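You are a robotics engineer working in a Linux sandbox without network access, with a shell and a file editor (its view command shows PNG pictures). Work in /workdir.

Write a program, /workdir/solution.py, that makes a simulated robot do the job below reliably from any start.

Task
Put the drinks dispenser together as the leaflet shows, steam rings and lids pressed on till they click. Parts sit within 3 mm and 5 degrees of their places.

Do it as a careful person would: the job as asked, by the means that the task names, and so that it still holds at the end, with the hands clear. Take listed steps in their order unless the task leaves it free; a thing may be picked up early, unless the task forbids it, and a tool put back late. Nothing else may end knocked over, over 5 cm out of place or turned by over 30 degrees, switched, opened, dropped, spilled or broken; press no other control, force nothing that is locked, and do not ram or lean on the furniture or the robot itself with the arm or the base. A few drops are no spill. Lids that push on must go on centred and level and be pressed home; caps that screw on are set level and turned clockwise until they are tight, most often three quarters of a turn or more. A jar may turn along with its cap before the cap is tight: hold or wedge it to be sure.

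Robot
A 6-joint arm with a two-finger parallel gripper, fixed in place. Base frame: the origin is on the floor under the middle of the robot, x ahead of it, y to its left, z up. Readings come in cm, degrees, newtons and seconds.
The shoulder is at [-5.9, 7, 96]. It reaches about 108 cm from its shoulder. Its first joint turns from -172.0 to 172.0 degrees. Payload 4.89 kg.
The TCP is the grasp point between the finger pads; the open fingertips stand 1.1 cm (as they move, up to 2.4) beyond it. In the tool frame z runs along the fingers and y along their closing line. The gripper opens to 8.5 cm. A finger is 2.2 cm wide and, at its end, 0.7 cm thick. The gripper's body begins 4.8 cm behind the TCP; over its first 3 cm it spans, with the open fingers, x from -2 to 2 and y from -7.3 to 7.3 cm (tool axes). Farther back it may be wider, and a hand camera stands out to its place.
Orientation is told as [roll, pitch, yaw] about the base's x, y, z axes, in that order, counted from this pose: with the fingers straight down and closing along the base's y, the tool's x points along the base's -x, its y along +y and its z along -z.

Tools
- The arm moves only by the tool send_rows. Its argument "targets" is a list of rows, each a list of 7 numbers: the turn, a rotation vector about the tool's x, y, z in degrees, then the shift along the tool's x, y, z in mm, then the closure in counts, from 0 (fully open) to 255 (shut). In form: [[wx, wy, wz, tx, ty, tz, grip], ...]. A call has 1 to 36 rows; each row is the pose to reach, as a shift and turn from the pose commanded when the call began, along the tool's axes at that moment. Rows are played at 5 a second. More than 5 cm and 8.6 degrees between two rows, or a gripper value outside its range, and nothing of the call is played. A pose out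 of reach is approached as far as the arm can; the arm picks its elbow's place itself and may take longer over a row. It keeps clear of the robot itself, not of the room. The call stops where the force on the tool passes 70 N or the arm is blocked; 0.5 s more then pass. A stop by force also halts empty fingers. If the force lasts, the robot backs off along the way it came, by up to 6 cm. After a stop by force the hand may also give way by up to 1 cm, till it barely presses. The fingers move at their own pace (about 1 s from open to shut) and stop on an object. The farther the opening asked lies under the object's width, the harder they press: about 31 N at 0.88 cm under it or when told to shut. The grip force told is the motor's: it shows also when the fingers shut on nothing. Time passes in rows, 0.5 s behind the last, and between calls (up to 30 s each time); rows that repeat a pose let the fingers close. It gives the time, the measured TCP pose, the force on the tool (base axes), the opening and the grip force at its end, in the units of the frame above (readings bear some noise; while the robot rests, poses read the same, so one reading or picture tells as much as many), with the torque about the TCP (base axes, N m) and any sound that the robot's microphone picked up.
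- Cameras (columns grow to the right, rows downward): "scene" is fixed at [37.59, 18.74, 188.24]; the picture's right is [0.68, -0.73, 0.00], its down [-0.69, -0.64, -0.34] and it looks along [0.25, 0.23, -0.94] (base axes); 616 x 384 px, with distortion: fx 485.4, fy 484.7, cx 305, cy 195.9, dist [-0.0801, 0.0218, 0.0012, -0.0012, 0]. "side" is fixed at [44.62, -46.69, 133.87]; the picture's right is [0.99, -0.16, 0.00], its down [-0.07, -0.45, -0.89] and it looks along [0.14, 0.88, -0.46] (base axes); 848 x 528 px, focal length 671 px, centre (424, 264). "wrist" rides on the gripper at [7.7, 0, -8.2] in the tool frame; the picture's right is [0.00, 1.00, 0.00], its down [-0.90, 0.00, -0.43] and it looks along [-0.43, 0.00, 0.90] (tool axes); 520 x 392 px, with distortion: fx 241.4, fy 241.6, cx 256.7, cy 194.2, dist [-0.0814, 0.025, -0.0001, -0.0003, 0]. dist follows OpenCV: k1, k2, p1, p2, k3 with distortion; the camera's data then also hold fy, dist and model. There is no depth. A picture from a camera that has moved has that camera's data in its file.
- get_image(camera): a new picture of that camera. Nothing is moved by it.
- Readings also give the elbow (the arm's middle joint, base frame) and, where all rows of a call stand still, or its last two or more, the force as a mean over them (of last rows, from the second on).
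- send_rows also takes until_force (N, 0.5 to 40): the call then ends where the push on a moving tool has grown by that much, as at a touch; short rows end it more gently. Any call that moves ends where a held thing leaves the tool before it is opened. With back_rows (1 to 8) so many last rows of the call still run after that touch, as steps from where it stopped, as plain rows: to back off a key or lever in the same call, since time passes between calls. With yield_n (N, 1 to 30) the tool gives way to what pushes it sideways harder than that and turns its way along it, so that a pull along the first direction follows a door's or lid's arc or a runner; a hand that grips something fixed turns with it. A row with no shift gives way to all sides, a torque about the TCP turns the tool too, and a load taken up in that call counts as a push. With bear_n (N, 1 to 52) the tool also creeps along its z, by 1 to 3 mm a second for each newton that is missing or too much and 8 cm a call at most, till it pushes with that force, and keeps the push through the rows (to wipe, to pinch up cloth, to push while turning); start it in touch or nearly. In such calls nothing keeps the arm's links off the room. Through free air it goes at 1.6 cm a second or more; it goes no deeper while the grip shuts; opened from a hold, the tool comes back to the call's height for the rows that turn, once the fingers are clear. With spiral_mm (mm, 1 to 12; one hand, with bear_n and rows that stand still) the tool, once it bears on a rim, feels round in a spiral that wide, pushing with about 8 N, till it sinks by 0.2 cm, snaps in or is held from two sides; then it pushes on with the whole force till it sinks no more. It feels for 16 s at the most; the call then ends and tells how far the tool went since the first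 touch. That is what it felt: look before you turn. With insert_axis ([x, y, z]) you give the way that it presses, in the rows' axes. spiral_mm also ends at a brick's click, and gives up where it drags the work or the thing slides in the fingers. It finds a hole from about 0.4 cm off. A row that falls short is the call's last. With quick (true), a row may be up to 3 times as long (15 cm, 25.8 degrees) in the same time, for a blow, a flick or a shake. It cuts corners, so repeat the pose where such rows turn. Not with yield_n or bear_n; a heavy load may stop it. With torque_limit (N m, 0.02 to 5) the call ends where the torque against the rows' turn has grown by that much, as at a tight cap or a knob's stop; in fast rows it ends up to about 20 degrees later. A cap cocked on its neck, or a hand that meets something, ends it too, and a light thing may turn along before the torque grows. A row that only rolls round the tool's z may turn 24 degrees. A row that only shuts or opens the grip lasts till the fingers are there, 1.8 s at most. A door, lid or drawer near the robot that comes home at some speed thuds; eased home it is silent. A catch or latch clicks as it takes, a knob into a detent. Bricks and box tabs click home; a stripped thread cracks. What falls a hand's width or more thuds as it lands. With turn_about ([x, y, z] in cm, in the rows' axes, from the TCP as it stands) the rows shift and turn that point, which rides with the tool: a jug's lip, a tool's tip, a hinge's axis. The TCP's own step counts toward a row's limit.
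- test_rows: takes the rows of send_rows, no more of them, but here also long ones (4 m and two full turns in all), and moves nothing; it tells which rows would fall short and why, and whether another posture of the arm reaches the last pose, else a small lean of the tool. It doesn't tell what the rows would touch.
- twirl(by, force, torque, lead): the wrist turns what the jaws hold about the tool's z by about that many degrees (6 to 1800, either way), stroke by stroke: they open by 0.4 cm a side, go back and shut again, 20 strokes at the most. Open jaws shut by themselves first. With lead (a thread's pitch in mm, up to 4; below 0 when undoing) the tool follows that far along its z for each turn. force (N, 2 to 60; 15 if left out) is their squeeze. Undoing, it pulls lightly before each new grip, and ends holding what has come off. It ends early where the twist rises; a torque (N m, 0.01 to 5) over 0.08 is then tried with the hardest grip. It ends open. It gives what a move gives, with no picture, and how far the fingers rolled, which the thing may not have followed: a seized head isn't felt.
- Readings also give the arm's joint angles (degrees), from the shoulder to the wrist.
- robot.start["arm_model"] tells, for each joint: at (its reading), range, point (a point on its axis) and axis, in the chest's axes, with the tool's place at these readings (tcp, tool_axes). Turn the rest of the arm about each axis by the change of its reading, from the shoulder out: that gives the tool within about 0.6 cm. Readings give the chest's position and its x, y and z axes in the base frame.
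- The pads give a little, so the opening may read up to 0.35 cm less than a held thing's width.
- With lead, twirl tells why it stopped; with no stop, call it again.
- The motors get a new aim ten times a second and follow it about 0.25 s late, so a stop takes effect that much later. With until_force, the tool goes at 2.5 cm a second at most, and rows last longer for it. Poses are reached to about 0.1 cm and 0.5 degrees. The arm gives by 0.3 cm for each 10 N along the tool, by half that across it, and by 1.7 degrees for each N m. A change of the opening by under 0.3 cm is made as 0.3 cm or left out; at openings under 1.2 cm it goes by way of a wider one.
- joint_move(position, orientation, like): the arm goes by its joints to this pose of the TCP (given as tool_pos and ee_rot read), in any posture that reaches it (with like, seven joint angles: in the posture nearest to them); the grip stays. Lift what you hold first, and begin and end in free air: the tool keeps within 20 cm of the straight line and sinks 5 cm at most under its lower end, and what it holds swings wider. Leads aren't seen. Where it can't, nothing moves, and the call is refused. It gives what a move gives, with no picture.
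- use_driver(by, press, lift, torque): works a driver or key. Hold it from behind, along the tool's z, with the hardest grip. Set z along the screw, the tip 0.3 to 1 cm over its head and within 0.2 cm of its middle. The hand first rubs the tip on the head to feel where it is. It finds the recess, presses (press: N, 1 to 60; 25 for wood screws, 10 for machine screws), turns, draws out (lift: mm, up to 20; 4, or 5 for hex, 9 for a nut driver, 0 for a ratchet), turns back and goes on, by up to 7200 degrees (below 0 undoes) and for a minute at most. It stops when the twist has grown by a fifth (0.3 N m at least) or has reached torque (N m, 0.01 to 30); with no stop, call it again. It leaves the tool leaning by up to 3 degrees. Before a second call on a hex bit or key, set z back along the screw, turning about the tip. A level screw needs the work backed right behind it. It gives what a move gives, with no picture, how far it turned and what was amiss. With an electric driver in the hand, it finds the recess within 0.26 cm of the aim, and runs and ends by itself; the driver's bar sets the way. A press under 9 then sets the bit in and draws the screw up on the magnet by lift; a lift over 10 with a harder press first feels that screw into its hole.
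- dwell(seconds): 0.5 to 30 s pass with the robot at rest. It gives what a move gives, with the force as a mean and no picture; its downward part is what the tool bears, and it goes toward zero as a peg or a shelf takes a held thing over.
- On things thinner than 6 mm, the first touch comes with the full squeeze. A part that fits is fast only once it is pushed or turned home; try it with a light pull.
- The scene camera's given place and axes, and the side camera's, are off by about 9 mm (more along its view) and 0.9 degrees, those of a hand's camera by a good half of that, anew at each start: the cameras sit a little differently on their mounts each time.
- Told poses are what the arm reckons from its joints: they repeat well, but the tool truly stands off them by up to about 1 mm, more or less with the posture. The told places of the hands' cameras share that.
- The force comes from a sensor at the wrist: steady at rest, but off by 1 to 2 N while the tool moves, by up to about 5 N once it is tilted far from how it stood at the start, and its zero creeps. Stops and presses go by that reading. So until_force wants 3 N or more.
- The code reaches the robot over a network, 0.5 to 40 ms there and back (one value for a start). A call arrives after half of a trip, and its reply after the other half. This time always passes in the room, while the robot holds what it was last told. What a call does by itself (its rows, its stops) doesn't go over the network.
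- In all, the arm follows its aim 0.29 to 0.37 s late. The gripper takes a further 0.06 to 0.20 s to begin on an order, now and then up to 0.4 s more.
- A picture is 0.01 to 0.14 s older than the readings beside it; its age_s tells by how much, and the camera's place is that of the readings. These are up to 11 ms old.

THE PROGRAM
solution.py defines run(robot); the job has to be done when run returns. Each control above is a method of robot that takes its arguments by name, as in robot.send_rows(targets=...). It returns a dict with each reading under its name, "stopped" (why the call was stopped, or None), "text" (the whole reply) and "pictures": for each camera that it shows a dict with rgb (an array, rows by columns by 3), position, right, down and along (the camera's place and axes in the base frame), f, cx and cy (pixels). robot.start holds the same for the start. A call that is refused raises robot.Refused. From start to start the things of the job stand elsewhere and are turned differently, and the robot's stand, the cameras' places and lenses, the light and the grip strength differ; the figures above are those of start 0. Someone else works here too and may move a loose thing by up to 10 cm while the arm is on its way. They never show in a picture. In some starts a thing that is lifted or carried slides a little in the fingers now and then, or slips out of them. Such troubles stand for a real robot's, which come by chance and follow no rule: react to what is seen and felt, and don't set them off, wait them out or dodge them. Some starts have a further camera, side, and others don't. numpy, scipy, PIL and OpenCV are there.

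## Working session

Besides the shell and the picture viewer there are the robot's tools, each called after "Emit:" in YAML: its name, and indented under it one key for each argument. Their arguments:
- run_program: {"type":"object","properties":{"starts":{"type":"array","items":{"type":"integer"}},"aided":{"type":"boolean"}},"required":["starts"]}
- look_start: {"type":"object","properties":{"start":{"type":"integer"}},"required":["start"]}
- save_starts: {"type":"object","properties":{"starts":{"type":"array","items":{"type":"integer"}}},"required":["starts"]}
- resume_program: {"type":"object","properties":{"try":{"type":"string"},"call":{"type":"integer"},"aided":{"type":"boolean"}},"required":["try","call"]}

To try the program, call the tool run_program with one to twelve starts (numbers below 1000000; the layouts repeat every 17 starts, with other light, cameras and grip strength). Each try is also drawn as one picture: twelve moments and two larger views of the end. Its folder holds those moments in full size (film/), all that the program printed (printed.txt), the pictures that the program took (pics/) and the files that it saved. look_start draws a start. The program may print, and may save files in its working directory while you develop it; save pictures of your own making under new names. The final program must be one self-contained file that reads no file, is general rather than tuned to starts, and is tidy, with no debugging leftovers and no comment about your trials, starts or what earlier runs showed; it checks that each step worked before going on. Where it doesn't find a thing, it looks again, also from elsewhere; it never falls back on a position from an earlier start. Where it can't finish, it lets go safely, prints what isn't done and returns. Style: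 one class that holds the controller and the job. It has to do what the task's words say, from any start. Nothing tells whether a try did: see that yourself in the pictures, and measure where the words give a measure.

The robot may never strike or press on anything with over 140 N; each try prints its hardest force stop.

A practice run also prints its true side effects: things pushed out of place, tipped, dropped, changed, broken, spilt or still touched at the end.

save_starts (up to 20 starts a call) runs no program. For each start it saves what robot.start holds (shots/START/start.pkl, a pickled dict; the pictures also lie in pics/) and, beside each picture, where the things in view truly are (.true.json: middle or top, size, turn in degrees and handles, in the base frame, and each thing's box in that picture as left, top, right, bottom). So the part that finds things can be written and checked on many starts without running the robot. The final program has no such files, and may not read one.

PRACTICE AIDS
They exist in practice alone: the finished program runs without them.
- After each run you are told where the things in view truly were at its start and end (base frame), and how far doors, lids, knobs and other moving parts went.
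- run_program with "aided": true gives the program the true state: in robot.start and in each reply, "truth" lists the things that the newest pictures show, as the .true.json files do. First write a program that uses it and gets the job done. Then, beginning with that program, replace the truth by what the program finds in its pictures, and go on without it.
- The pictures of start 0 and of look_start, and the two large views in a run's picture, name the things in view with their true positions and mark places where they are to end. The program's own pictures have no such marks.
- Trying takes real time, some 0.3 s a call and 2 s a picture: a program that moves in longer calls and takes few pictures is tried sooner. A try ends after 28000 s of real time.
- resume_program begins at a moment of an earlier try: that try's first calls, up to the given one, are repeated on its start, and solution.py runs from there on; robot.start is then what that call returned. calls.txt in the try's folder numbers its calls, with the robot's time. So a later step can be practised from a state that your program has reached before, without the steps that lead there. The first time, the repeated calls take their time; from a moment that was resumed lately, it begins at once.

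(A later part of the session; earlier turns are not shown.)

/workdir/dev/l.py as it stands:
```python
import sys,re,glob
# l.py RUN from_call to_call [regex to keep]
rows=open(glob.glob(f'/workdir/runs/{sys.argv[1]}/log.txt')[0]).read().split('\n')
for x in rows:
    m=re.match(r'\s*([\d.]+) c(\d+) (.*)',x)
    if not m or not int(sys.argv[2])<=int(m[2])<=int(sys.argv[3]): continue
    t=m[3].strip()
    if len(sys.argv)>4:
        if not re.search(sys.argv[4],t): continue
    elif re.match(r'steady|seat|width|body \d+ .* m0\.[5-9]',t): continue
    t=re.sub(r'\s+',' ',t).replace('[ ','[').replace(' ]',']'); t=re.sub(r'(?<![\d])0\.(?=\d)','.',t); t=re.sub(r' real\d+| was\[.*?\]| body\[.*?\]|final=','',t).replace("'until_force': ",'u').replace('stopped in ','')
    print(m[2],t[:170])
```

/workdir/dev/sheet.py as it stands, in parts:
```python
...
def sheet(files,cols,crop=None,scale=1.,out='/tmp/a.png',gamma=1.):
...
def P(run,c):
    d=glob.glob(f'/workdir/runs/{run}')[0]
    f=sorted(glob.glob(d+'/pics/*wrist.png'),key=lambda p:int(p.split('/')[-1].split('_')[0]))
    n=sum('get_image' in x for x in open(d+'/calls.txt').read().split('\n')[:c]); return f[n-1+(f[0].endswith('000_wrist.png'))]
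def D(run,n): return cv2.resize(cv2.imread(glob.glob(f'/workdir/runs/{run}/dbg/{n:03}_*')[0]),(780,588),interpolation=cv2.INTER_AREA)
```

```bash
cd /workdir; sed -n '40,56p' runs/027_start49/calls.txt | cut -c1-220; sed -n 1,8p runs/027_start49/log.txt | cut -c1-400; ls runs/027_start49/pics | sed -n '38,70p' | tr '\n' ' '; cat dev/sheet.py
```

```text
40 90.7 s send_rows
41 90.7 s get_image
42 94.5 s send_rows
43 95.6 s send_rows
44 97.3 s send_rows
45 99.2 s send_rows
46 101.4 s send_rows
47 103.7 s send_rows
48 106.0 s send_rows
49 106.0 s get_image
50 109.7 s send_rows
51 109.7 s get_image
52 113.3 s send_rows
53 117.0 s send_rows
54 118.1 s send_rows
55 118.1 s get_image
56 121.9 s send_rows
  52.1 c38 stock True [ 0.13  0.46 -0.07  0.23  0.32 -0.05] body:0.59 leaflet:0.90t60 board:0.00 board:0.00 holder:0.72 holder:0.75 holder:0.81 canister:0.65 canister:0.67 canister:0.67 lid:0.74 lid:0.74 lid:0.68 ring:0.79 ring:0.79 ring:0.78 nozzle:0.73 nozzle:0.65 nozzle:0.66 pan:0.74 grid:0.69 funnel:0.83 funnel:0.82 funnel:0.79 stirrer:0.78 stirrer:0.76 stirrer:0.75
  52.1 c38 grasp lid brown final=False cost0.6 w1.0 lean0 phi0 st59
  90.7 c41  refit lid v1 m0.66 e4.5 g0.66 flat [-0.01  0.04  0.  ]  #1
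  97.3 c44  width 1.01
  99.2 c46    > {} stopped in row 8: the held thing left the tool [ 0.5 -0.1  0.4]
 109.7 c51  body 2 [ 0.02  0.06 -0.01  0.  ] m0.65 e17.3
 109.7 c51 look_over 0 0
 109.7 c51 grasp body grey final=0 cost0.0 w6.36 lean10 phi10 st73
038_wrist.png 040_wrist.json 040_wrist.png 043_wrist.json 043_wrist.png 045_wrist.json 045_wrist.png 050_wrist.json 050_wrist.png 060_wrist.json 060_wrist.png 063_wrist.json 063_wrist.png 068_wrist.json 068_wrist.png 083_wrist.json 083_wrist.png 086_wrist.json 086_wrist.png 088_wrist.json 088_wrist.png 090_wrist.json 090_wrist.png 095_wrist.json 095_wrist.png 105_wrist.json 105_wrist.png 111_wrist.json 111_wrist.png 117_wrist.json 117_wrist.png 135_wrist.json 135_wrist.png import sys,cv2,numpy as np,os
def sheet(files,cols,crop=None,scale=1.,out='/tmp/a.png',gamma=1.):
    s=[]
    for f in files:
        i=cv2.imread(f) if isinstance(f,str) else f
        if crop: i=i[crop[1]:crop[3],crop[0]:crop[2]]
        i=cv2.resize(i,None,fx=scale,fy=scale,interpolation=cv2.INTER_CUBIC if scale>1 else cv2.INTER_AREA)
        if gamma!=1: i=(255*(i/255.)**gamma).astype(np.uint8)
        if isinstance(f,str): cv2.putText(i,os.path.basename(f)[:-4],(3,14),0,.5,(0,255,255),1)
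        s.append(i)
    H=max(i.shape[0] for i in s);W=max(i.shape[1] for i in s)
    s=[cv2.copyMakeBorder(i,0,H-i.shape[0],0,W-i.shape[1],cv2.BORDER_CONSTANT) for i in s]
    while len(s)%cols: s.append(s[0]*0)
    cv2.imwrite(out,np.vstack([np.hstack(s[i:i+cols]) for i in range(0,len(s),cols)]))
import glob
def P(run,c):
    d=glob.glob(f'/workdir/runs/{run}')[0]
    f=sorted(glob.glob(d+'/pics/*wrist.png'),key=lambda p:int(p.split('/')[-1].split('_')[0]))
    n=sum('get_image' in x for x in open(d+'/calls.txt').read().split('\n')[:c]); return f[n-1+(f[0].endswith('000_wrist.png'))]
def D(run,n): return cv2.resize(cv2.imread(glob.glob(f'/workdir/runs/{run}/dbg/{n:03}_*')[0]),(780,588),interpolation=cv2.INTER_AREA)
```

```bash
cd /workdir/dev; python -c "
from sheet import *
r='027_start49'
sheet([P(r,c) for c in (41,49,51,55,67,69,85,111,133)],3,gamma=.7)"
```

```text
(no output)
```

View /tmp/a.png

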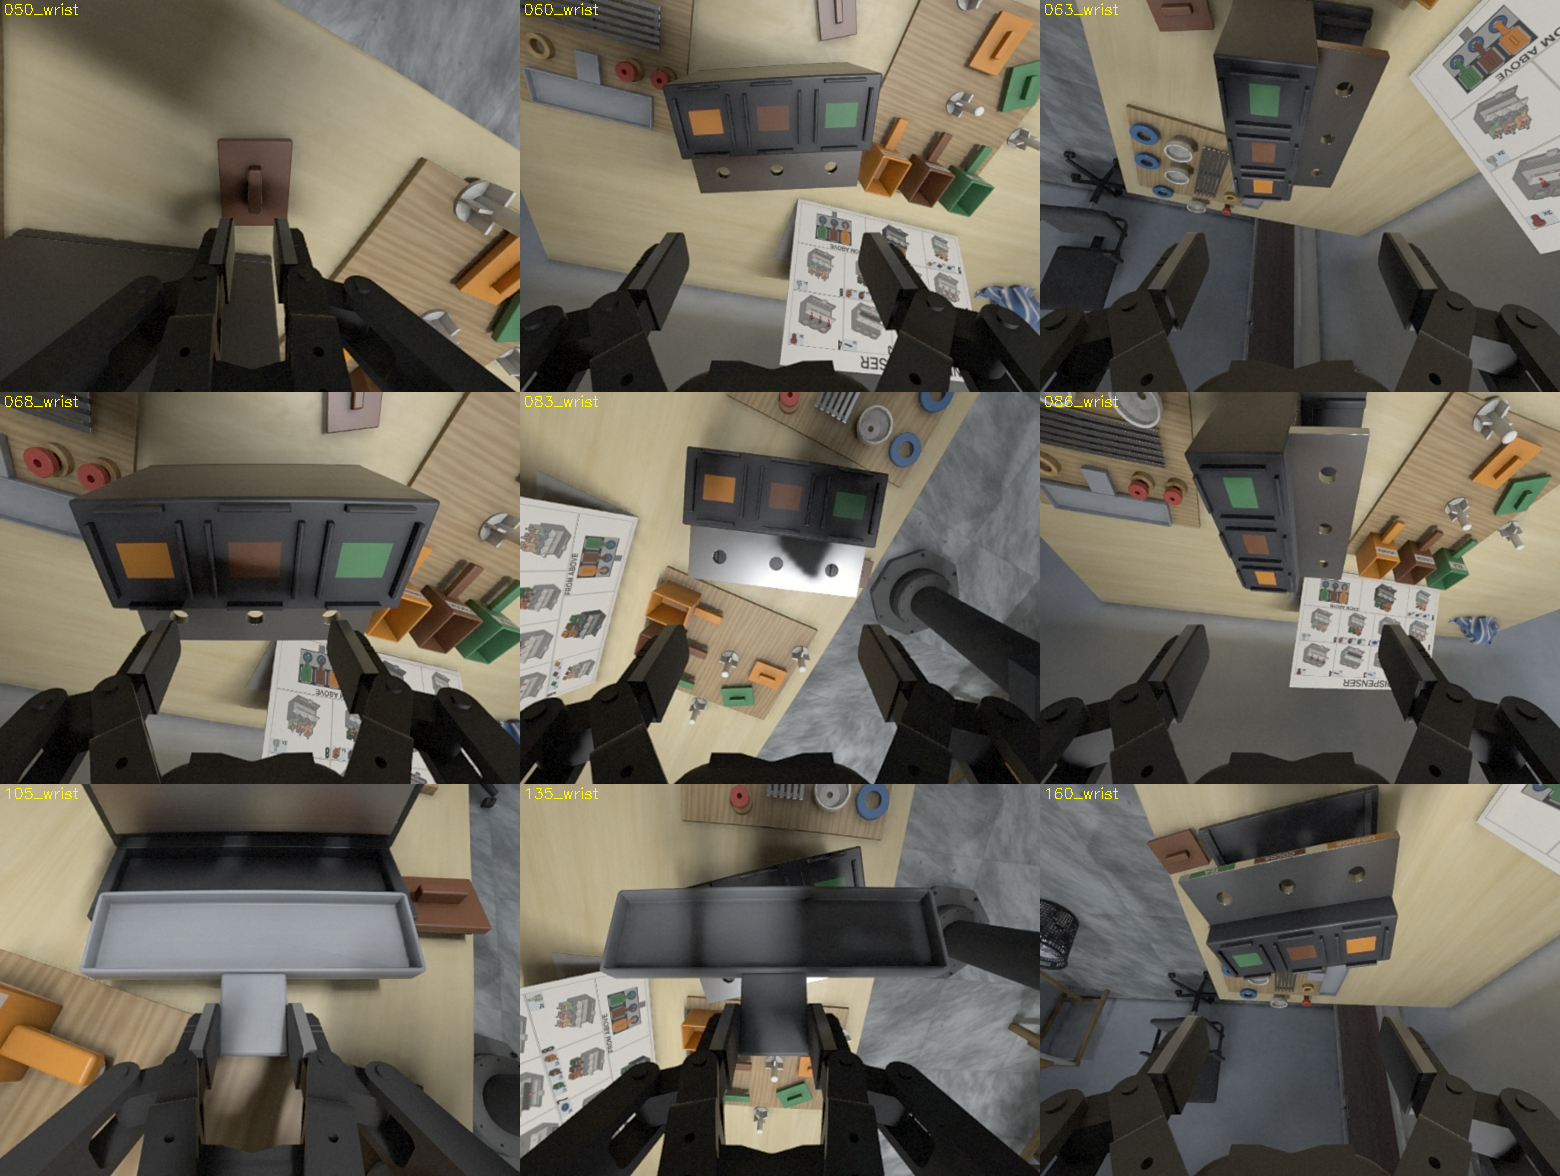

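```bash
cd /workdir/dev; python -c "
from sheet import *
r='027_start38'
sheet([D(r,6),D(r,7)],2,gamma=.8)"; cd ..; python dev/l.py 027_start38 80 110 | cut -c1-170; grep -B12 -A8 '!!' runs/027_start38/log.txt | cut -c1-170;
```

```text
85 body 1 [-1.58 -2.13 -0. .07] m.18 e-.3
85 hold pan m.49 w3.6 [-.03 -0. .01] [-0. .09 .02] true[-.05 -.06 .06] #6
88 > {u5} row 8: touch [-.5 -.1 1.2]
88 feel short .83 [.01 .05 -.82]
90 > {u5} row 7: touch [-.5 -.2 .8]
90 feel short 1.09 [.02 -.02 -1.09]
92 > {u5} row 10: touch [-.1 -.5 1.7]
92 feel short .81 [-.07 -.1 -.8]
94 > {u5} row 11: touch [-.1 -.9 1.5]
94 feel short .85 [.07 .11 -.84]
96 > {u5} row 13: touch [-.2 -1.2 .6]
96 feel short .77 [-.01 -.08 -.76]
97 lead_in False tool-way [-.28 -1.03 1.26]
101 body 1 [-1.62 -2.03 -0. -.33] m.20 e-.2
101 hold pan m.53 w3.6 [-.02 -0. 0.] [-.03 -.04 .09] true[-.09 -.04 .03] #7
105 > {u5} row 17: touch [-1.5 .4 -.2]
105 feel short .32 [.3 -.11 .01]
106 lead_in True tool-way [-.01 .03 -.01]
109 body 1 [-.03 .06 .01 -.02] m.30 e.7
109 refit pan v1 m.60 e5.8 g.60 tilt1 [.09 -.08 .02] true[-.11 .1 .03] #8
109 home? True [.02 .11 -.01 -.84 .04 .2]
109 == step 1 drip grid
 580.9 c267  seat [ 0.02 -0.09  0.  ]
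 586.7 c270  lead_in True tool-way [ 0.02  0.03 -0.  ]
 590.1 c273  body 1 [ 0.02  0.01 -0.01  0.03] m0.67 e11.9
 590.1 c273  refit funnel v1 m0.68 e6.2 g0.68 tilt0 [-0.06 -0.02 -0.02] true[-0.08  0.03  0.04] #30
 590.1 c273  home? True [ 0.03 -0.04 -0.01  0.31 -0.26 29.96]
 590.1 c273 == step 6 funnel real775
 599.7 c278  refit funnel v2 m0.70 e9.2 g0.70 flat [0.02 0.01 0.  ] true[0.01 0.03 0.03] 
 599.7 c278  located funnel m0.70 [79.49 29.27 76.67] tilt0 true[0.01 0.03 0.03]
 599.7 c278 grasp funnel white final=True cost0.5 w5.2 lean0 phi0 st68
 606.2 c282  refit funnel v1 m0.42 e2.5 g0.61 flat [-0.02  0.02 -0.  ] true[0.02 0.01 0.03] #31
 606.2 c283    > {'until_force': 5} stopped in row 15: touch [0.3 0.1 1.5]
 609.8 c283  feel short 1.10 [-0.    0.01 -1.1 ]
 611.9 c284 !! no hold on the part
 625.8 c293  body 4 [ 0.   -0.02  0.   -0.  ] m0.73 e28.5
 625.8 c293  refit funnel v4 m0.79 e15.4 g0.79 tilt0 [-0.02 -0.03  0.04] true[-0.02  0.05  0.  ] 
 625.8 c293  refit nozzle v4 m0.52 e5.0 g0.73 tilt1 [ 0.07 -0.01 -0.02] true[0.06 0.06 0.04] 
 625.8 c293  refit nozzle v4 m0.77 e9.5 g0.78 tilt2 [-0.    0.03 -0.06] true[ 0.04 -0.02  0.06] 
 625.8 c293  refit grid v4 m0.63 e9.0 g0.63 tilt3 [-0.1  -0.03  0.53] true[ 0.13 -0.04 -0.55] 
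 625.8 c293 look_over 6 6
 625.8 c293 == step 6 funnel real815
 632.7 c297  refit funnel v2 m0.05 e-4.2 g0.13 flat [-0.06  0.01 -0.  ]  #33
```

View /tmp/a.png

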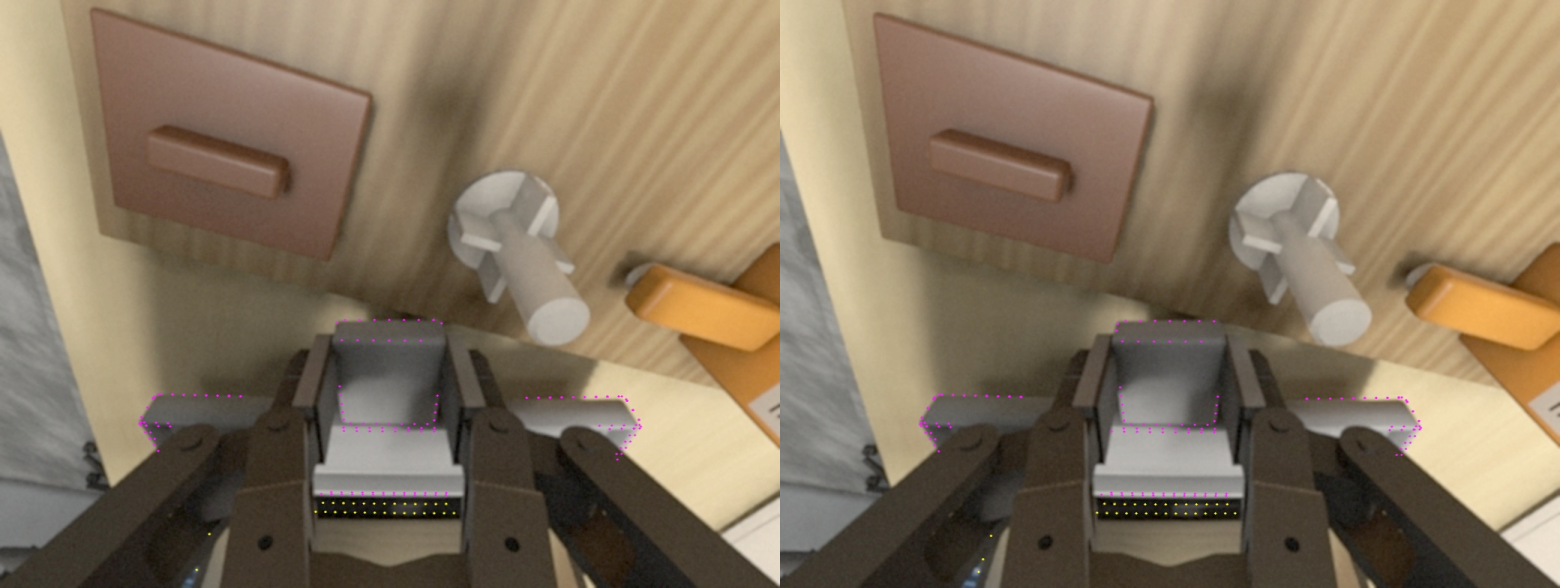

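```bash
cd /workdir; for r in 50 43; do echo == $r; grep -B12 -A14 '!!' runs/027_start$r/log.txt | cut -c1-150; done; head -1 runs/027_start50/log.txt
```

```text
== 50
 290.0 c151  body 1 [ 0.02  0.01  0.   -0.  ] m0.24 e-0.1
 290.0 c151  seat [ 0.06 -0.03 -0.12]
 290.0 c151  refit grid v1 m0.73 e9.2 g0.73 tilt2 [-0.02 -0.08 -0.06] true[ 0.1   0.07 -0.05] #8
 300.5 c155    > {'until_force': 5} stopped in row 14: touch [-0.9  0.1  1.2]
 303.8 c155  PROUD 0.01 lean12
 303.8 c155  feel short 0.41 [-0.    0.07 -0.4 ]
 306.9 c158  body 1 [ 0.03 -0.02 -0.01 -0.1 ] m0.47 e3.6
 306.9 c158  refit grid v1 m0.81 e13.5 g0.81 tilt1 [ 0.13 -0.01 -0.05] true[ 0.06  0.06 -0.08] #9
 306.9 c158  home? True [ 0.13  0.07 -0.04 -0.16  0.48  0.33]
 306.9 c158 == step 2 nozzle real450
 323.7 c164  refit nozzle v2 m0.35 e1.7 g0.40 flat [-0.01  0.03  0.06] true[-0.   -0.01  0.04] #11
 339.0 c172  refit nozzle v6 m0.31 e1.8 g0.43 flat [-0.02  0.03  0.06] true[ 0.01 -0.01  0.04] #13
 339.0 c172 !! part not found
 350.9 c180  body 4 [ 0.02 -0.04  0.    0.03] m0.72 e30.2
 350.9 c180  refit grid v4 m0.72 e15.3 g0.72 tilt1 [-0.03  0.18 -0.15] true[ 0.11 -0.07  0.07] 
 350.9 c180 look_over 2 2
 350.9 c180 == step 2 nozzle real488
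 350.9 c180 grasp nozzle red final=True cost1.1 w2.8 lean15 phi15 st75
 359.7 c184  refit nozzle v1 m0.61 e3.7 g0.65 flat [0.06 0.01 0.  ] true[ 0.09 -0.01  0.03] #14
 364.5 c186  steady 0.04/0.43 -> 0.09/0.36
 366.7 c187  width 2.73
 375.2 c191  body 1 [ 0.01 -0.01 -0.    0.03] m0.64 e10.5
 375.2 c191  hold nozzle m0.23 w2.73 [0. 0. 0.] [0. 0. 0.] true[0.06 0.09 0.03] was[0.06 0.09 0.03] body[0.05 0.   0.06] #15
 375.2 c191  seat [0. 0. 0.]
 382.1 c194  lead_in True tool-way [ 0.    0.05 -0.1 ]
 385.4 c197  body 1 [ 0.01  0.01  0.   -0.04] m0.67 e12.1
 385.4 c197  refit nozzle v1 m0.63 e3.5 g0.63 tilt0 [0.05 0.05 0.01] true[0.11 0.03 0.02] #16
== 43
 421.6 c195  steady 0.12/0.45 -> 0.08/0.33
 421.6 c196  body 1 [ 0.    0.04  0.   -0.  ] m0.09 e-0.9
 421.6 c196  hold nozzle m0.53 w3.2 [0.01 0.   0.  ] [-0.01 -0.    0.02] true[ 0.01  0.07 -0.09] was[-0.01  0.06 -0.09] body[-0.    0.03  0.04] #15
 424.2 c198    > {'until_force': 5} stopped in row 7: touch [0.  0.9 0.4]
 426.4 c198  feel short 0.29 [ 0.01  0.02 -0.29]
 430.2 c200 == step 2 nozzle real544
 437.0 c205  refit nozzle v2 m0.51 e3.8 g0.58 tilt75 [-0.06  0.04  0.1 ] true[ 0.05 -0.04 -0.07] 
 437.0 c205  located nozzle m0.51 [43.74 65.94 76.29] tilt75 true[ 0.06 -0.04 -0.09]
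 437.0 c205 grasp nozzle red final=True cost4.5 w2.8 lean30 phi45 st70
 447.2 c208  steady 0.07/0.32 -> 0.11/0.46
 447.2 c209  refit nozzle v1 m0.45 e2.1 g0.47 tilt75 [0.02 0.01 0.  ] true[ 0.04 -0.05 -0.09] #16
 447.2 c209  neighbour stirrer [ 2.16 -5.96 -0.  ] m0.56 true[0.03 0.03 0.04]
 447.2 c209 !! something has come in the way
 463.2 c218  body 4 [ 0.    0.01  0.01 -0.03] m0.74 e30.4
 463.2 c218  refit grid v4 m0.68 e11.8 g0.68 tilt2 [-0.13  0.1   0.23] true[ 0.11 -0.12 -0.21] 
 463.2 c218 look_over 2 2
 463.2 c218 == step 2 nozzle real572
 470.0 c222  refit nozzle v2 m0.57 e5.4 g0.57 flat [ 0.08  0.02 -0.13] true[-0.02 -0.05  0.03] 
 470.0 c222  located nozzle m0.57 [43.82 65.95 76.17] tilt76 true[-0.02 -0.05  0.03]
 470.0 c222 grasp stirrer white final=False cost0.0 w1.4 lean0 phi0 st62
 480.6 c226  refit stirrer v1 m0.68 e6.0 g0.68 flat [-0.01  0.03 -0.  ] true[ 0.01 -0.01  0.04] #17
 485.4 c228  steady 0.08/0.25 -> 0.09/0.34
 486.8 c229  width 1.41
 495.2 c232  steady 0.20/0.32 -> 0.09/0.14
 495.2 c233  body 1 [ 0.05 -0.48  0.    0.06] m0.21 e-0.2
 495.2 c233  hold stirrer m0.67 w1.41 [-0.03  0.01 -0.  ] [0.   0.01 0.01] true[ 0.05 -0.02  0.12] was[ 0.07 -0.01  0.12] body[-0.01  0.03  0.04] #18
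 502.8 c237 grasp nozzle red final=True cost4.8 w2.8 lean31 phi45 st70
 149.3 c86 stock True [ 0.43 -0.15 -0.26 -0.    0.15 -0.05] body:0.78 leaflet:0.90t60 board:0.00 board:0.00 holder:0.73 holder:0.77 holder:0.77 canister:0.67 canister:0.64 canister:0.63 lid:0.70t13 lid:0.71 lid:0.68 ring:0.75 ring:0.76 ring:0.81t6 nozzle:0.77 nozzle:0.76 pan:0.66 grid:0.74 funnel:0.82 funnel:0.81 funnel:0.80 stirrer:0.75 stirrer:0.72 stirrer:0.72 nozzle:0.34t78
```

```bash
cd /workdir/dev; python -c "
from sheet import *
r='027_start50'
sheet([D(r,n) for n in (10,11,13,15)],2,gamma=.8)"; cd ..; awk '/== step 4 /{p=1} /== step 5 /{exit} p' runs/027_start50/log.txt | cut -c1-150
```

```text
 419.6 c214 == step 4 nozzle real560
 539.4 c292  refit nozzle v2 m0.36 e1.7 g0.41 flat [-0.02  0.05  0.  ] true[-0.01 -0.02  0.04] #21
 553.2 c300  refit nozzle v6 m0.30 e1.2 g0.39 flat [-0.02  0.04  0.  ] true[-0.01 -0.01  0.04] #23
 553.2 c300  located nozzle m0.36 [81.31 39.12 75.16] tilt76 true[-0.01 -0.02  0.04]
 553.2 c300 grasp nozzle red final=False cost19.3 w2.8 lean29 phi105 st79
 569.5 c304  refit nozzle v1 m0.40 e1.6 g0.42 flat [-0.    0.03  0.  ] true[-0.01 -0.04  0.04] #24
 576.5 c307  width 2.73
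 592.7 c312  body 1 [ 0.   -0.   -0.   -0.01] m0.23 e-0.1
 592.7 c312  hold nozzle m0.31 w2.73 [0.   0.01 0.  ] [0.   0.02 0.01] true[-0.07  0.07  0.07] was[-0.06  0.08  0.07] body[-0.   -0.02  0.1 ] #25
 601.0 c316 == step 4 nozzle real766
 609.7 c321  refit nozzle v2 m0.60 e5.8 g0.60 flat [-0.07  0.12  0.  ] true[ 0.04 -0.    0.04] 
 609.7 c321  located nozzle m0.60 [14.26 74.9  75.16] tilt76 true[ 0.04 -0.    0.04]
 609.7 c321 grasp nozzle red final=True cost5.2 w2.8 lean16 phi60 st59
 617.7 c324  steady 0.08/0.23 -> 0.08/0.32
 617.7 c325  refit nozzle v1 m0.52 e2.8 g0.56 flat [-0.04 -0.    0.  ] true[0.08 0.   0.04] #26
 624.7 c328  width 2.73
 634.1 c331  steady 0.26/0.46 -> 0.10/0.15
 634.1 c332  body 1 [-0.01  0.01  0.01 -0.03] m0.48 e4.0
 634.1 c332  hold nozzle m0.57 w2.73 [-0.13 -0.    0.1 ] [-0.   -3.83  0.01] true[-0.15  0.12 -0.05] was[-0.01  0.08  0.01] body[-0.   -0.03  0.09] #2
 634.1 c332  seat [0. 0. 0.]
 637.8 c335    > {'until_force': 5} stopped in row 6: touch [-1.4 -0.1  1.7]
 639.5 c335  feel short 1.71 [ 0.06 -0.02 -1.71]
 639.5 c336    > {'bear_n': 8} mean force: [-1.28, -0.39, 6.95] | the tool went since the first touch: [0.23, -0.15, -2.22] | stopped in row 5: it san
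 649.5 c337    > {'bear_n': 1} mean force: [-1.86, -0.59, 1.06] [-1.8 -0.9  0.3]
 652.3 c338  lead_in True tool-way [ 0.16 -0.03 -0.11]
 655.9 c341  body 1 [ 0.01  0.02 -0.01 -0.02] m0.50 e5.0
 655.9 c341  refit nozzle v1 m0.67 e3.8 g0.67 tilt2 [-0.03 -0.09  0.  ] true[0.02 0.08 0.06] #28
 655.9 c341  home? True [  0.07  -0.08   0.01  -1.59  -0.07 120.03]
```

View /tmp/a.png

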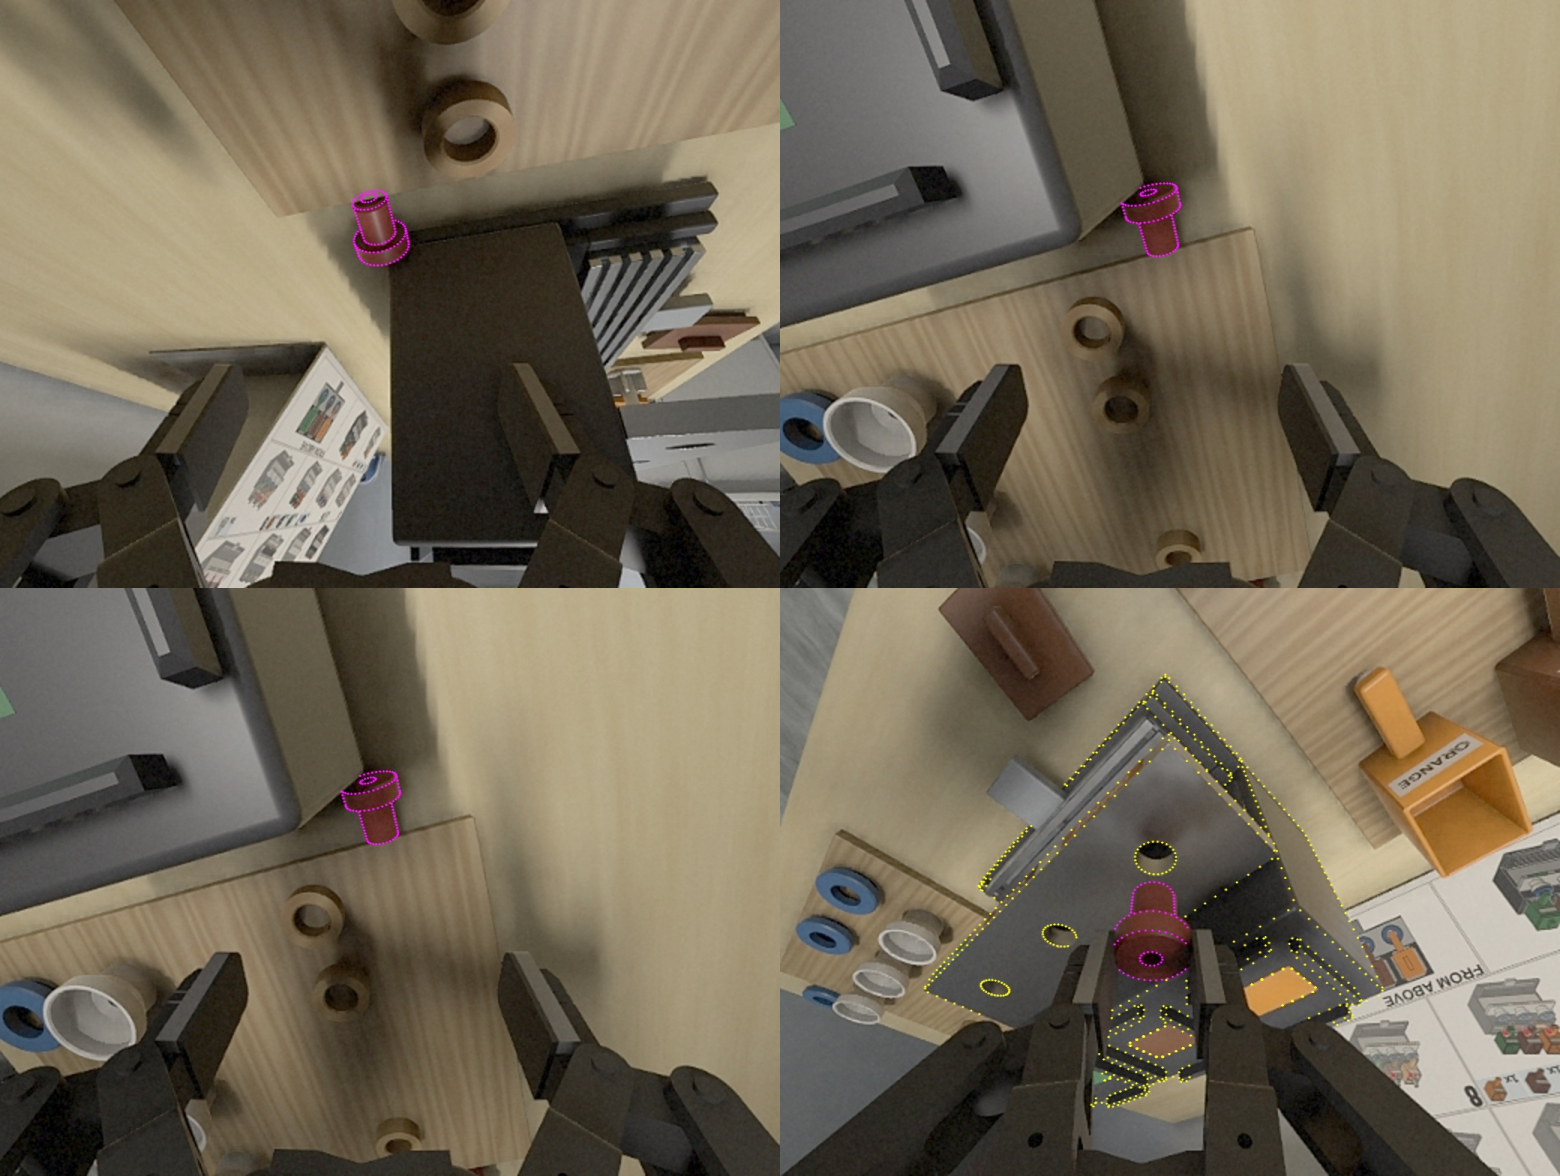

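```bash
cd /workdir; sed -n 1,330p src/c_vision.py
```

```text
# ---------------------------------------------------------------- pictures

COLOURS = ("table", "board", "grey", "white", "paper", "blue", "red", "orange", "brown", "green")
FLAVOURS = ("orange", "brown", "green")
WOOD = np.array([1, 0.84, 0.47])


def hues(light):
    hue, saturation, value = cv2.split(cv2.cvtColor(light.astype(np.float32), cv2.COLOR_RGB2HSV))
    return (hue + 40) % 360 - 40, saturation, value, saturation * value


def white_balance(views):
    """Gains that bring the table's wood to a fixed colour."""
    light = np.concatenate([view.light[view.clear][::7] for view in views])[None]
    hue, saturation, value, _ = hues(light)
    wood = (hue > 34) & (hue < 75) & (saturation > 0.35) & (value > 0.08)
    unclipped = light[wood & (value < 0.95)]
    return WOOD / np.median(unclipped / unclipped[:, :1], 0) / np.median(value[wood])


def excess_blur(views):
    """How much wider than one pixel the strongest edges are."""
    ratios = []
    for view in views:
        grey = view.light.mean(2)
        fine, coarse = (norm(np.dstack(np.gradient(image))) for image in (grey, cv2.GaussianBlur(grey, (0, 0), 1.5)))
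        strong = view.clear & (coarse > np.quantile(coarse[view.clear], 0.99))
        ratios.append((fine[strong] / coarse[strong]).mean())
    return np.sqrt(np.clip(1.5 ** 2 / max(np.median(ratios) ** 2 - 1, 0.1) - 1, 0.02, 2))


def sharpen(view, blur):
    blurred = view.light
    for _ in range(5):
        view.light = view.light + cv2.GaussianBlur(blurred - cv2.GaussianBlur(view.light, (0, 0), blur), (0, 0), 0.6 * blur)


def classify(view, gains):
    """Marks each pixel with one bit for each colour that it may have."""
    hue, saturation, value, chroma = hues(cv2.GaussianBlur(view.light, (0, 0), 0.5) * gains)

    def tinted(low, high, least):
        return (hue > low) & (hue <= high) & (saturation > least)

    grey, vivid = saturation < 0.36, (chroma > 0.44) | ((saturation > 0.955) & (chroma > 0.08))
    masks = (tinted(37, 65, 0.3), tinted(24, 37, 0.3) & ~vivid | tinted(28, 37, 0.3), grey, grey & (value > 0.1),
             (saturation < 0.25) & (value > 0.3), tinted(200, 245, 0.42), tinted(-15, 7, 0.7) & (chroma > 0.03),
             tinted(7, 26, 0.4) & vivid, tinted(4, 21, 0.2) & ~vivid, tinted(85, 175, 0.25))
    view.colours = sum(mask.astype(np.uint16) << bit for bit, mask in enumerate(masks))


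def has_colour(view, pixels, *names):
    return pick(view.colours, pixels) & sum(1 << COLOURS.index(name) for name in names) > 0


def project(view, points):
    """Pixels of points in the base frame; those outside the lens's field go far off the picture."""
    local = (points - view.pose[:3, 3]) @ view.pose[:3, :3]
    depth = np.maximum(local[..., 2], 1e-3)
    x, y = local[..., 0] / depth, local[..., 1] / depth
    square = x * x + y * y
    k1, k2, p1, p2 = view.distortion[:4]
    gain = 1 + square * (k1 + square * k2)
    bent = np.stack([x * gain + 2 * p1 * x * y + p2 * (square + 2 * x * x),
                     y * gain + 2 * p2 * x * y + p1 * (square + 2 * y * y)], -1)
    return np.where((square < 2.6)[..., None], bent * view.focal + view.centre, -1000)


def make_view(picture, opening, correction):
    """A wrist picture with its lens, its corrected pose and the mask of what the hand leaves clear."""
    axes = Rotation.from_matrix(np.transpose([picture[k] for k in ("right", "down", "along")])).as_matrix()
    rgb = np.asarray(picture["rgb"], np.float32)
    view = SimpleNamespace(light=cv2.GaussianBlur((rgb / 255) ** 2.2, (0, 0), 0.5),
                           focal=np.array([picture["f"], picture.get("fy", picture["f"])]),
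                           centre=np.array([picture["cx"], picture["cy"]]), distortion=picture.get("dist", [0] * 4),
                           told=frame(axes, picture["position"]), pose=CAMERA_MOUNT @ correction)
    clear = np.zeros(rgb.shape[:2], np.uint8)
    clear[4:-4, 4:-4] = 1
    balls = hand_balls(opening)
    depths = (balls[:, :3] - view.pose[:3, 3]) @ view.pose[:3, 2]
    for pixel, size in zip(project(view, balls[:, :3]), view.focal[0] * (balls[:, 3] + 0.15) / np.maximum(depths, 1)):
        cv2.circle(clear, tuple(pixel.astype(int).tolist()), int(size), 0, -1)
    view.clear, view.pose = clear > 0, view.told @ correction
    return view


def pick(image, pixels):
    column, row = np.moveaxis(np.clip(np.rint(pixels), 0, np.array(image.shape[1::-1]) - 1).astype(int), -1, 0)
    return image[row, column]


def hidden(view, points, things, slack=0.1):
    """Which points are covered by the things."""
    eye = view.pose[:3, 3]
    rays = points - eye
    rays = rays * (1 - slack / norm(rays))[:, None]
    covered = np.zeros(len(points), bool)
    for thing in things:
        axes = thing.pose[:3, :3]
        covered |= blocks(thing.shape, (eye - thing.pose[:3, 3]) @ axes, rays @ axes)
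    return covered


def outline(shape, eye):
    """The shape's edges and the limbs of its round faces as seen from the eye, in its own frame."""
    found = [shape.edges]
    for (r0, z0), (r1, z1) in zip(shape.profile, shape.profile[1:]):
        if z1 > z0:
            cosine = (r0 + (r1 - r0) / (z1 - z0) * (eye[2] - z0)) / max(norm(eye[:2]), 1e-6)
            for side in SIDES if abs(cosine) < 1 else ():
                out = bearing(np.degrees(np.arctan2(eye[1], eye[0]) + side * np.arccos(cosine)))
                found.append(along_line(r0 * out + z0 * Z, r1 * out + z1 * Z, 0.7 * shape.step))
    return np.concatenate(found)


def match_edges(view, thing, others, reach):
    """Looks for the thing's visible edges within reach (pixels) of where its pose puts them.

    Gives the edges' points, their normals in the picture, the offsets to the steps found and their strengths.
    """
    edges = outline(thing.shape, moved(inverse(thing.pose), view.pose[None, :3, 3])[0])
    points, ways = moved(thing.pose, edges[:, 0]), edges[:, 1] @ thing.pose[:3, :3].T
    pixels = project(view, points)
    seen = pick(view.clear, pixels) & (abs((ways * unit(points - view.pose[:3, 3])).sum(1)) < 0.97)
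    seen[seen] = ~hidden(view, points[seen], [thing] + others)
    points, ways, pixels = points[seen], ways[seen], pixels[seen]
    if not len(points):
        return points, pixels, np.zeros(0), np.zeros(0)
    tangents = unit(project(view, points + 0.02 * ways) - pixels)
    normals = tangents[:, ::-1] * (1, -1)
    offsets = np.arange(-reach - 1, reach + 1.1, 0.5)
    strips = (pixels[:, None] + normals[:, None] * offsets[:, None]).astype(np.float32)
    light = sum(cv2.remap(view.light, strips + np.float32(s * tangents[:, None]), None, cv2.INTER_CUBIC)
                for s in (-1, 0, 1)) / 3
    steps = norm(light[:, 2:] - light[:, :-2])
    before, here, after = steps[:, :-2], steps[:, 1:-1], steps[:, 2:]
    contrast = here / (norm(light[:, 2:-2]) + 0.01) ** 0.7 * (here >= before) * (here > after)
    offsets = offsets[2:-2]
    best = np.arange(len(points)), (np.sqrt(contrast) * np.exp(-(offsets / reach) ** 2)).argmax(1)
    fine = 0.25 * (before[best] - after[best]) / np.minimum(before[best] - 2 * here[best] + after[best], -1e-9)
    return points, normals, (offsets[best[1]] + fine) * (contrast[best] > 0), np.clip(contrast[best] / 0.12 - 0.2, 0, 1)


def edge_equations(view, thing, others, reach, pivot):
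    """Linear equations for a small move of the thing (about the pivot, base axes) and of the camera (its own axes).

    Each row is six terms for the thing, six for the camera, the offset in pixels and the edge's weight.
    """
    points, normals, offsets, weights = match_edges(view, thing, others, reach)
    local = (points - view.pose[:3, 3]) @ view.pose[:3, :3]
    slope = view.focal[0] / local[:, 2:] * np.column_stack([normals, -(normals * local[:, :2]).sum(1) / local[:, 2]])
    pull = slope @ view.pose[:3, :3].T
    return np.column_stack([pull, np.cross(points - pivot, pull), -slope, -np.cross(local, slope), offsets, weights])


def solve(terms, offsets, weights, reach, stiffness, drift):
    """The robust least-squares step, with a spring that pulls back the drift so far."""
    step = np.zeros(terms.shape[1])
    for _ in range(5):
        trust = 0.3 * weights / (1 + ((terms @ step - offsets) / (0.3 * reach)) ** 2) / reach
        step = np.linalg.solve(terms.T @ (terms * trust[:, None]) + stiffness, terms.T @ (trust * offsets) - stiffness @ drift)
    return step


def middle(thing):
    return thing.pose[:3, :3] @ thing.shape.middle + thing.pose[:3, 3]


def put(thing, pose):
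    return SimpleNamespace(**{**vars(thing), "pose": pose})


def without(things, *left_out):
    return [thing for thing in things if not any(thing is other for other in left_out)]


def nudged(thing, step, pivot):
    return put(thing, shift(pivot) @ twist(step) @ shift(-pivot) @ thing.pose)


def springs(spread, axes=np.eye(3)):
    """The stiffness for these spreads (cm, then degrees) along and about the axes."""
    both = np.kron(np.eye(2), axes)
    return both @ np.diag(np.concatenate([spread[:3], np.radians(spread[3:])]) ** -2.0) @ both.T


def in_front(view, thing, others):
    """Those of the others that may cover the thing in this view."""
    rays = np.array([middle(t) for t in [thing] + others]) - view.pose[:3, 3]
    sizes = np.degrees(np.arcsin(np.minimum(np.array([t.shape.radius + 0.5 for t in [thing] + others]) / norm(rays), 1)))
    return [t for t, near in zip(others, angle_between(rays[1:], rays[0]) < sizes[0] + sizes[1:]) if near]


def fit_together(things, views, others, stiffness, reaches):
    """The things, moved as one until their edges lie on those in the pictures."""
    covers, drift = [in_front(view, things[0], others) for view in views], np.zeros(6)
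    for reach in reaches:
        pivot = middle(things[0])
        rows = np.concatenate([edge_equations(view, thing, cover + without(things, thing), reach, pivot)
                               for view, cover in zip(views, covers) for thing in things])
        step = solve(rows[:, :6], rows[:, 12], rows[:, 13], reach, stiffness, drift)
        things, drift = [nudged(thing, step, pivot) for thing in things], drift + step
    return things


def fit(thing, views, others, stiffness, reaches=(5, 3, 2, 1.5, 1.5)):
    return fit_together([thing], views, others, stiffness, reaches)[0]


def calibrate(body, views, correction):
    """Fits the body and the camera's place on the hand together. Gives both, and corrects the views."""
    stiffness = np.diag(np.concatenate([np.diag(springs((5, 5, 5, 0.02, 0.02, 20))), np.diag(springs((1, 1, 1, 1, 1, 1)))]))
    for reach in (14, 14, 10, 10, 7, 7, 5, 4, 3, 2, 1.5, 1.5):
        rows = np.concatenate([edge_equations(view, body, [], reach, middle(body)) for view in views])
        step = solve(rows[:, :12], rows[:, 12], rows[:, 13], reach, stiffness, np.concatenate([np.zeros(6), untwist(correction)]))
        body, correction = nudged(body, step[:6], middle(body)), correction @ twist(step[6:])
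        for view in views:
            view.pose = view.told @ correction
    return body, correction


def sightings(view, points, colour, things):
    """Which points are in sight and show the colour, and which are in sight."""
    pixels = project(view, points)
    seen = pick(view.clear, pixels)
    seen[seen] = ~hidden(view, points[seen], things)
    return seen & has_colour(view, pixels, *colour.split()), seen


def judge(thing, views, others, reach=1.5, by_colour=True):
    """Notes how well the pictures bear the thing out: its match (0 to 1) and the weight of its evidence."""
    good = edges = coloured = spots = 0
    skin = moved(thing.pose, thing.shape.skin)
    for view in views:
        cover = in_front(view, thing, others)
        _, _, offsets, weights = match_edges(view, thing, cover, reach)
        good, edges = good + (weights * np.exp(-(offsets / (0.6 * reach)) ** 2)).sum(), edges + len(weights)
        yes, seen = sightings(view, skin, thing.colour, [thing] + cover)
        coloured, spots = coloured + yes.sum(), spots + seen.sum()
    thing.match = good / (edges + 10) * (min(1, 0.35 + coloured / (spots + 3)) if by_colour else 1)
    thing.evidence = (thing.match - 0.25) * edges ** 0.5
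    return thing


def better(expected, other, margin=0.08):
    """The thing as expected, unless the other matches clearly better."""
    return other if other.match > expected.match + margin else expected


# ---------------------------------------------------------------- finding things

SURE, LIKELY = 0.52, 0.3


def inset(table, points):
    """How far points lie inside the table's edge."""
    return -(points[..., :2] @ table.sides[:, :2].T + table.sides[:, 2]).max(-1)


def support(table, points):
    """The height of the table or board under each point."""
    level = np.full(points.shape[:-1], table.level)
    for board in table.boards:
        level += (abs(moved(inverse(board.pose), points)[..., :2]) < BOARD.bounds[1, :2]).all(-1)
    return level


def testimony(view, points, colour, things, table):
    """The weights for and against the colour at each point. Grey says little in front of what is grey itself."""
    yes, seen = sightings(view, points, colour, things)
    against, weights = seen & ~yes, yes.astype(float)
    if table and colour in ("grey", "white"):
        eye = view.pose[:3, 3]
        ground = eye + (points[yes] - eye) * ((eye[2] - table.level) / np.maximum(eye[2] - points[yes, 2:], 1))
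        weights[yes] = np.where((inset(table, ground) < 0.5) | hidden(view, ground, things), 0.1, 1)
    return weights, against


def votes(views, points, colour, things, table=None):
    """For each point, the share of the views with a sight of it that show the colour there."""
    yes, no = np.sum([testimony(view, points.reshape(-1, 3), colour, things, table) for view in views], 0)
    return (yes / (yes + no + 0.5)).reshape(points.shape[:-1])


def sheet_of(low, high, height, step):
    """A level lattice with two index axes."""
    points = lattice((*low, height), (*high, height), step)
    return points.reshape(len(np.unique(points[:, 0])), -1, 3)


def find_body(views, low, high):
    """The body, found by the row of coloured patches on its dark top."""
    grid = np.stack([sheet_of(low[:2], high[:2], z, 1.2) for z in np.arange(low[2], high[2], 1.5)])
    green = ndimage.gaussian_filter(votes(views, grid, "green", []), 0.7)
    peaks = (green == ndimage.maximum_filter(green, 3)) & (green > 0.1)
    patches = np.array([(x, SEAT_Y, TOP_Z) for x in LANES])
    dark = np.concatenate([lattice((-11.7, y, z), (11.7, y, z), 3.9) for y, z in
                           ((7.2, TOP_Z), (0.5, TOP_Z), (-3, SHELF_Z), (-7, SHELF_Z))])
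    found = []
    for place in grid[peaks][np.argsort(-green[peaks])[:12]]:
        poses = np.concatenate([shift(place) @ turn(Z, np.arange(0, 360, 3)) @ shift(-patch) for patch in patches])
        merit = (votes(views, moved(poses, patches), " ".join(FLAVOURS), []).mean(1)
                 * votes(views, moved(poses, dark), "grey", []).mean(1) ** 3)
        found.append((merit.max(), poses[merit.argmax()]))
    bodies = []
    for _, pose in sorted(found, key=lambda f: -f[0])[:3]:
        for body in (pose, pose @ shift(patches[1]) @ turn(Z, 180) @ shift(-patches[1])):
            body = SimpleNamespace(shape=BODY, colour="grey", pose=body)
            body = fit(body, views, [], springs((3, 3, 3, 0.02, 0.02, 10)), (12, 9, 7, 5, 4, 3))
            bodies.append(judge(body, views, [], 4))
    return max(bodies, key=lambda body: body.match, default=None)


def find_table(views, body):
    """The convex polygon round all the wood that lies at the level of the body's foot."""
    grid = sheet_of(body.pose[:2, 3] - 90, body.pose[:2, 3] + 90, body.pose[2, 3], 0.8)
    wood = ndimage.binary_opening(votes(views, grid, "table board", [body]) > 0.7)
    labels, _ = ndimage.label(ndimage.binary_dilation(wood, iterations=3))
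    points = grid[wood & (np.bincount(labels[wood], minlength=labels.max() + 1) > 400)[labels]][:, :2]
    return SimpleNamespace(level=body.pose[2, 3], sides=ConvexHull(points).equations, low=points.min(0), high=points.max(0),
                           boards=[])


def find_boards(views, things, table):
    """The two rectangles of darker wood on the table."""
    grid, around = sheet_of(table.low, table.high, table.level + 1, 0.5), sheet_of((-23, -23), (23, 23), 0, 0.5)
    darker = np.float32(votes(views, grid, "board", things) - votes(views, grid, "table", things))
```

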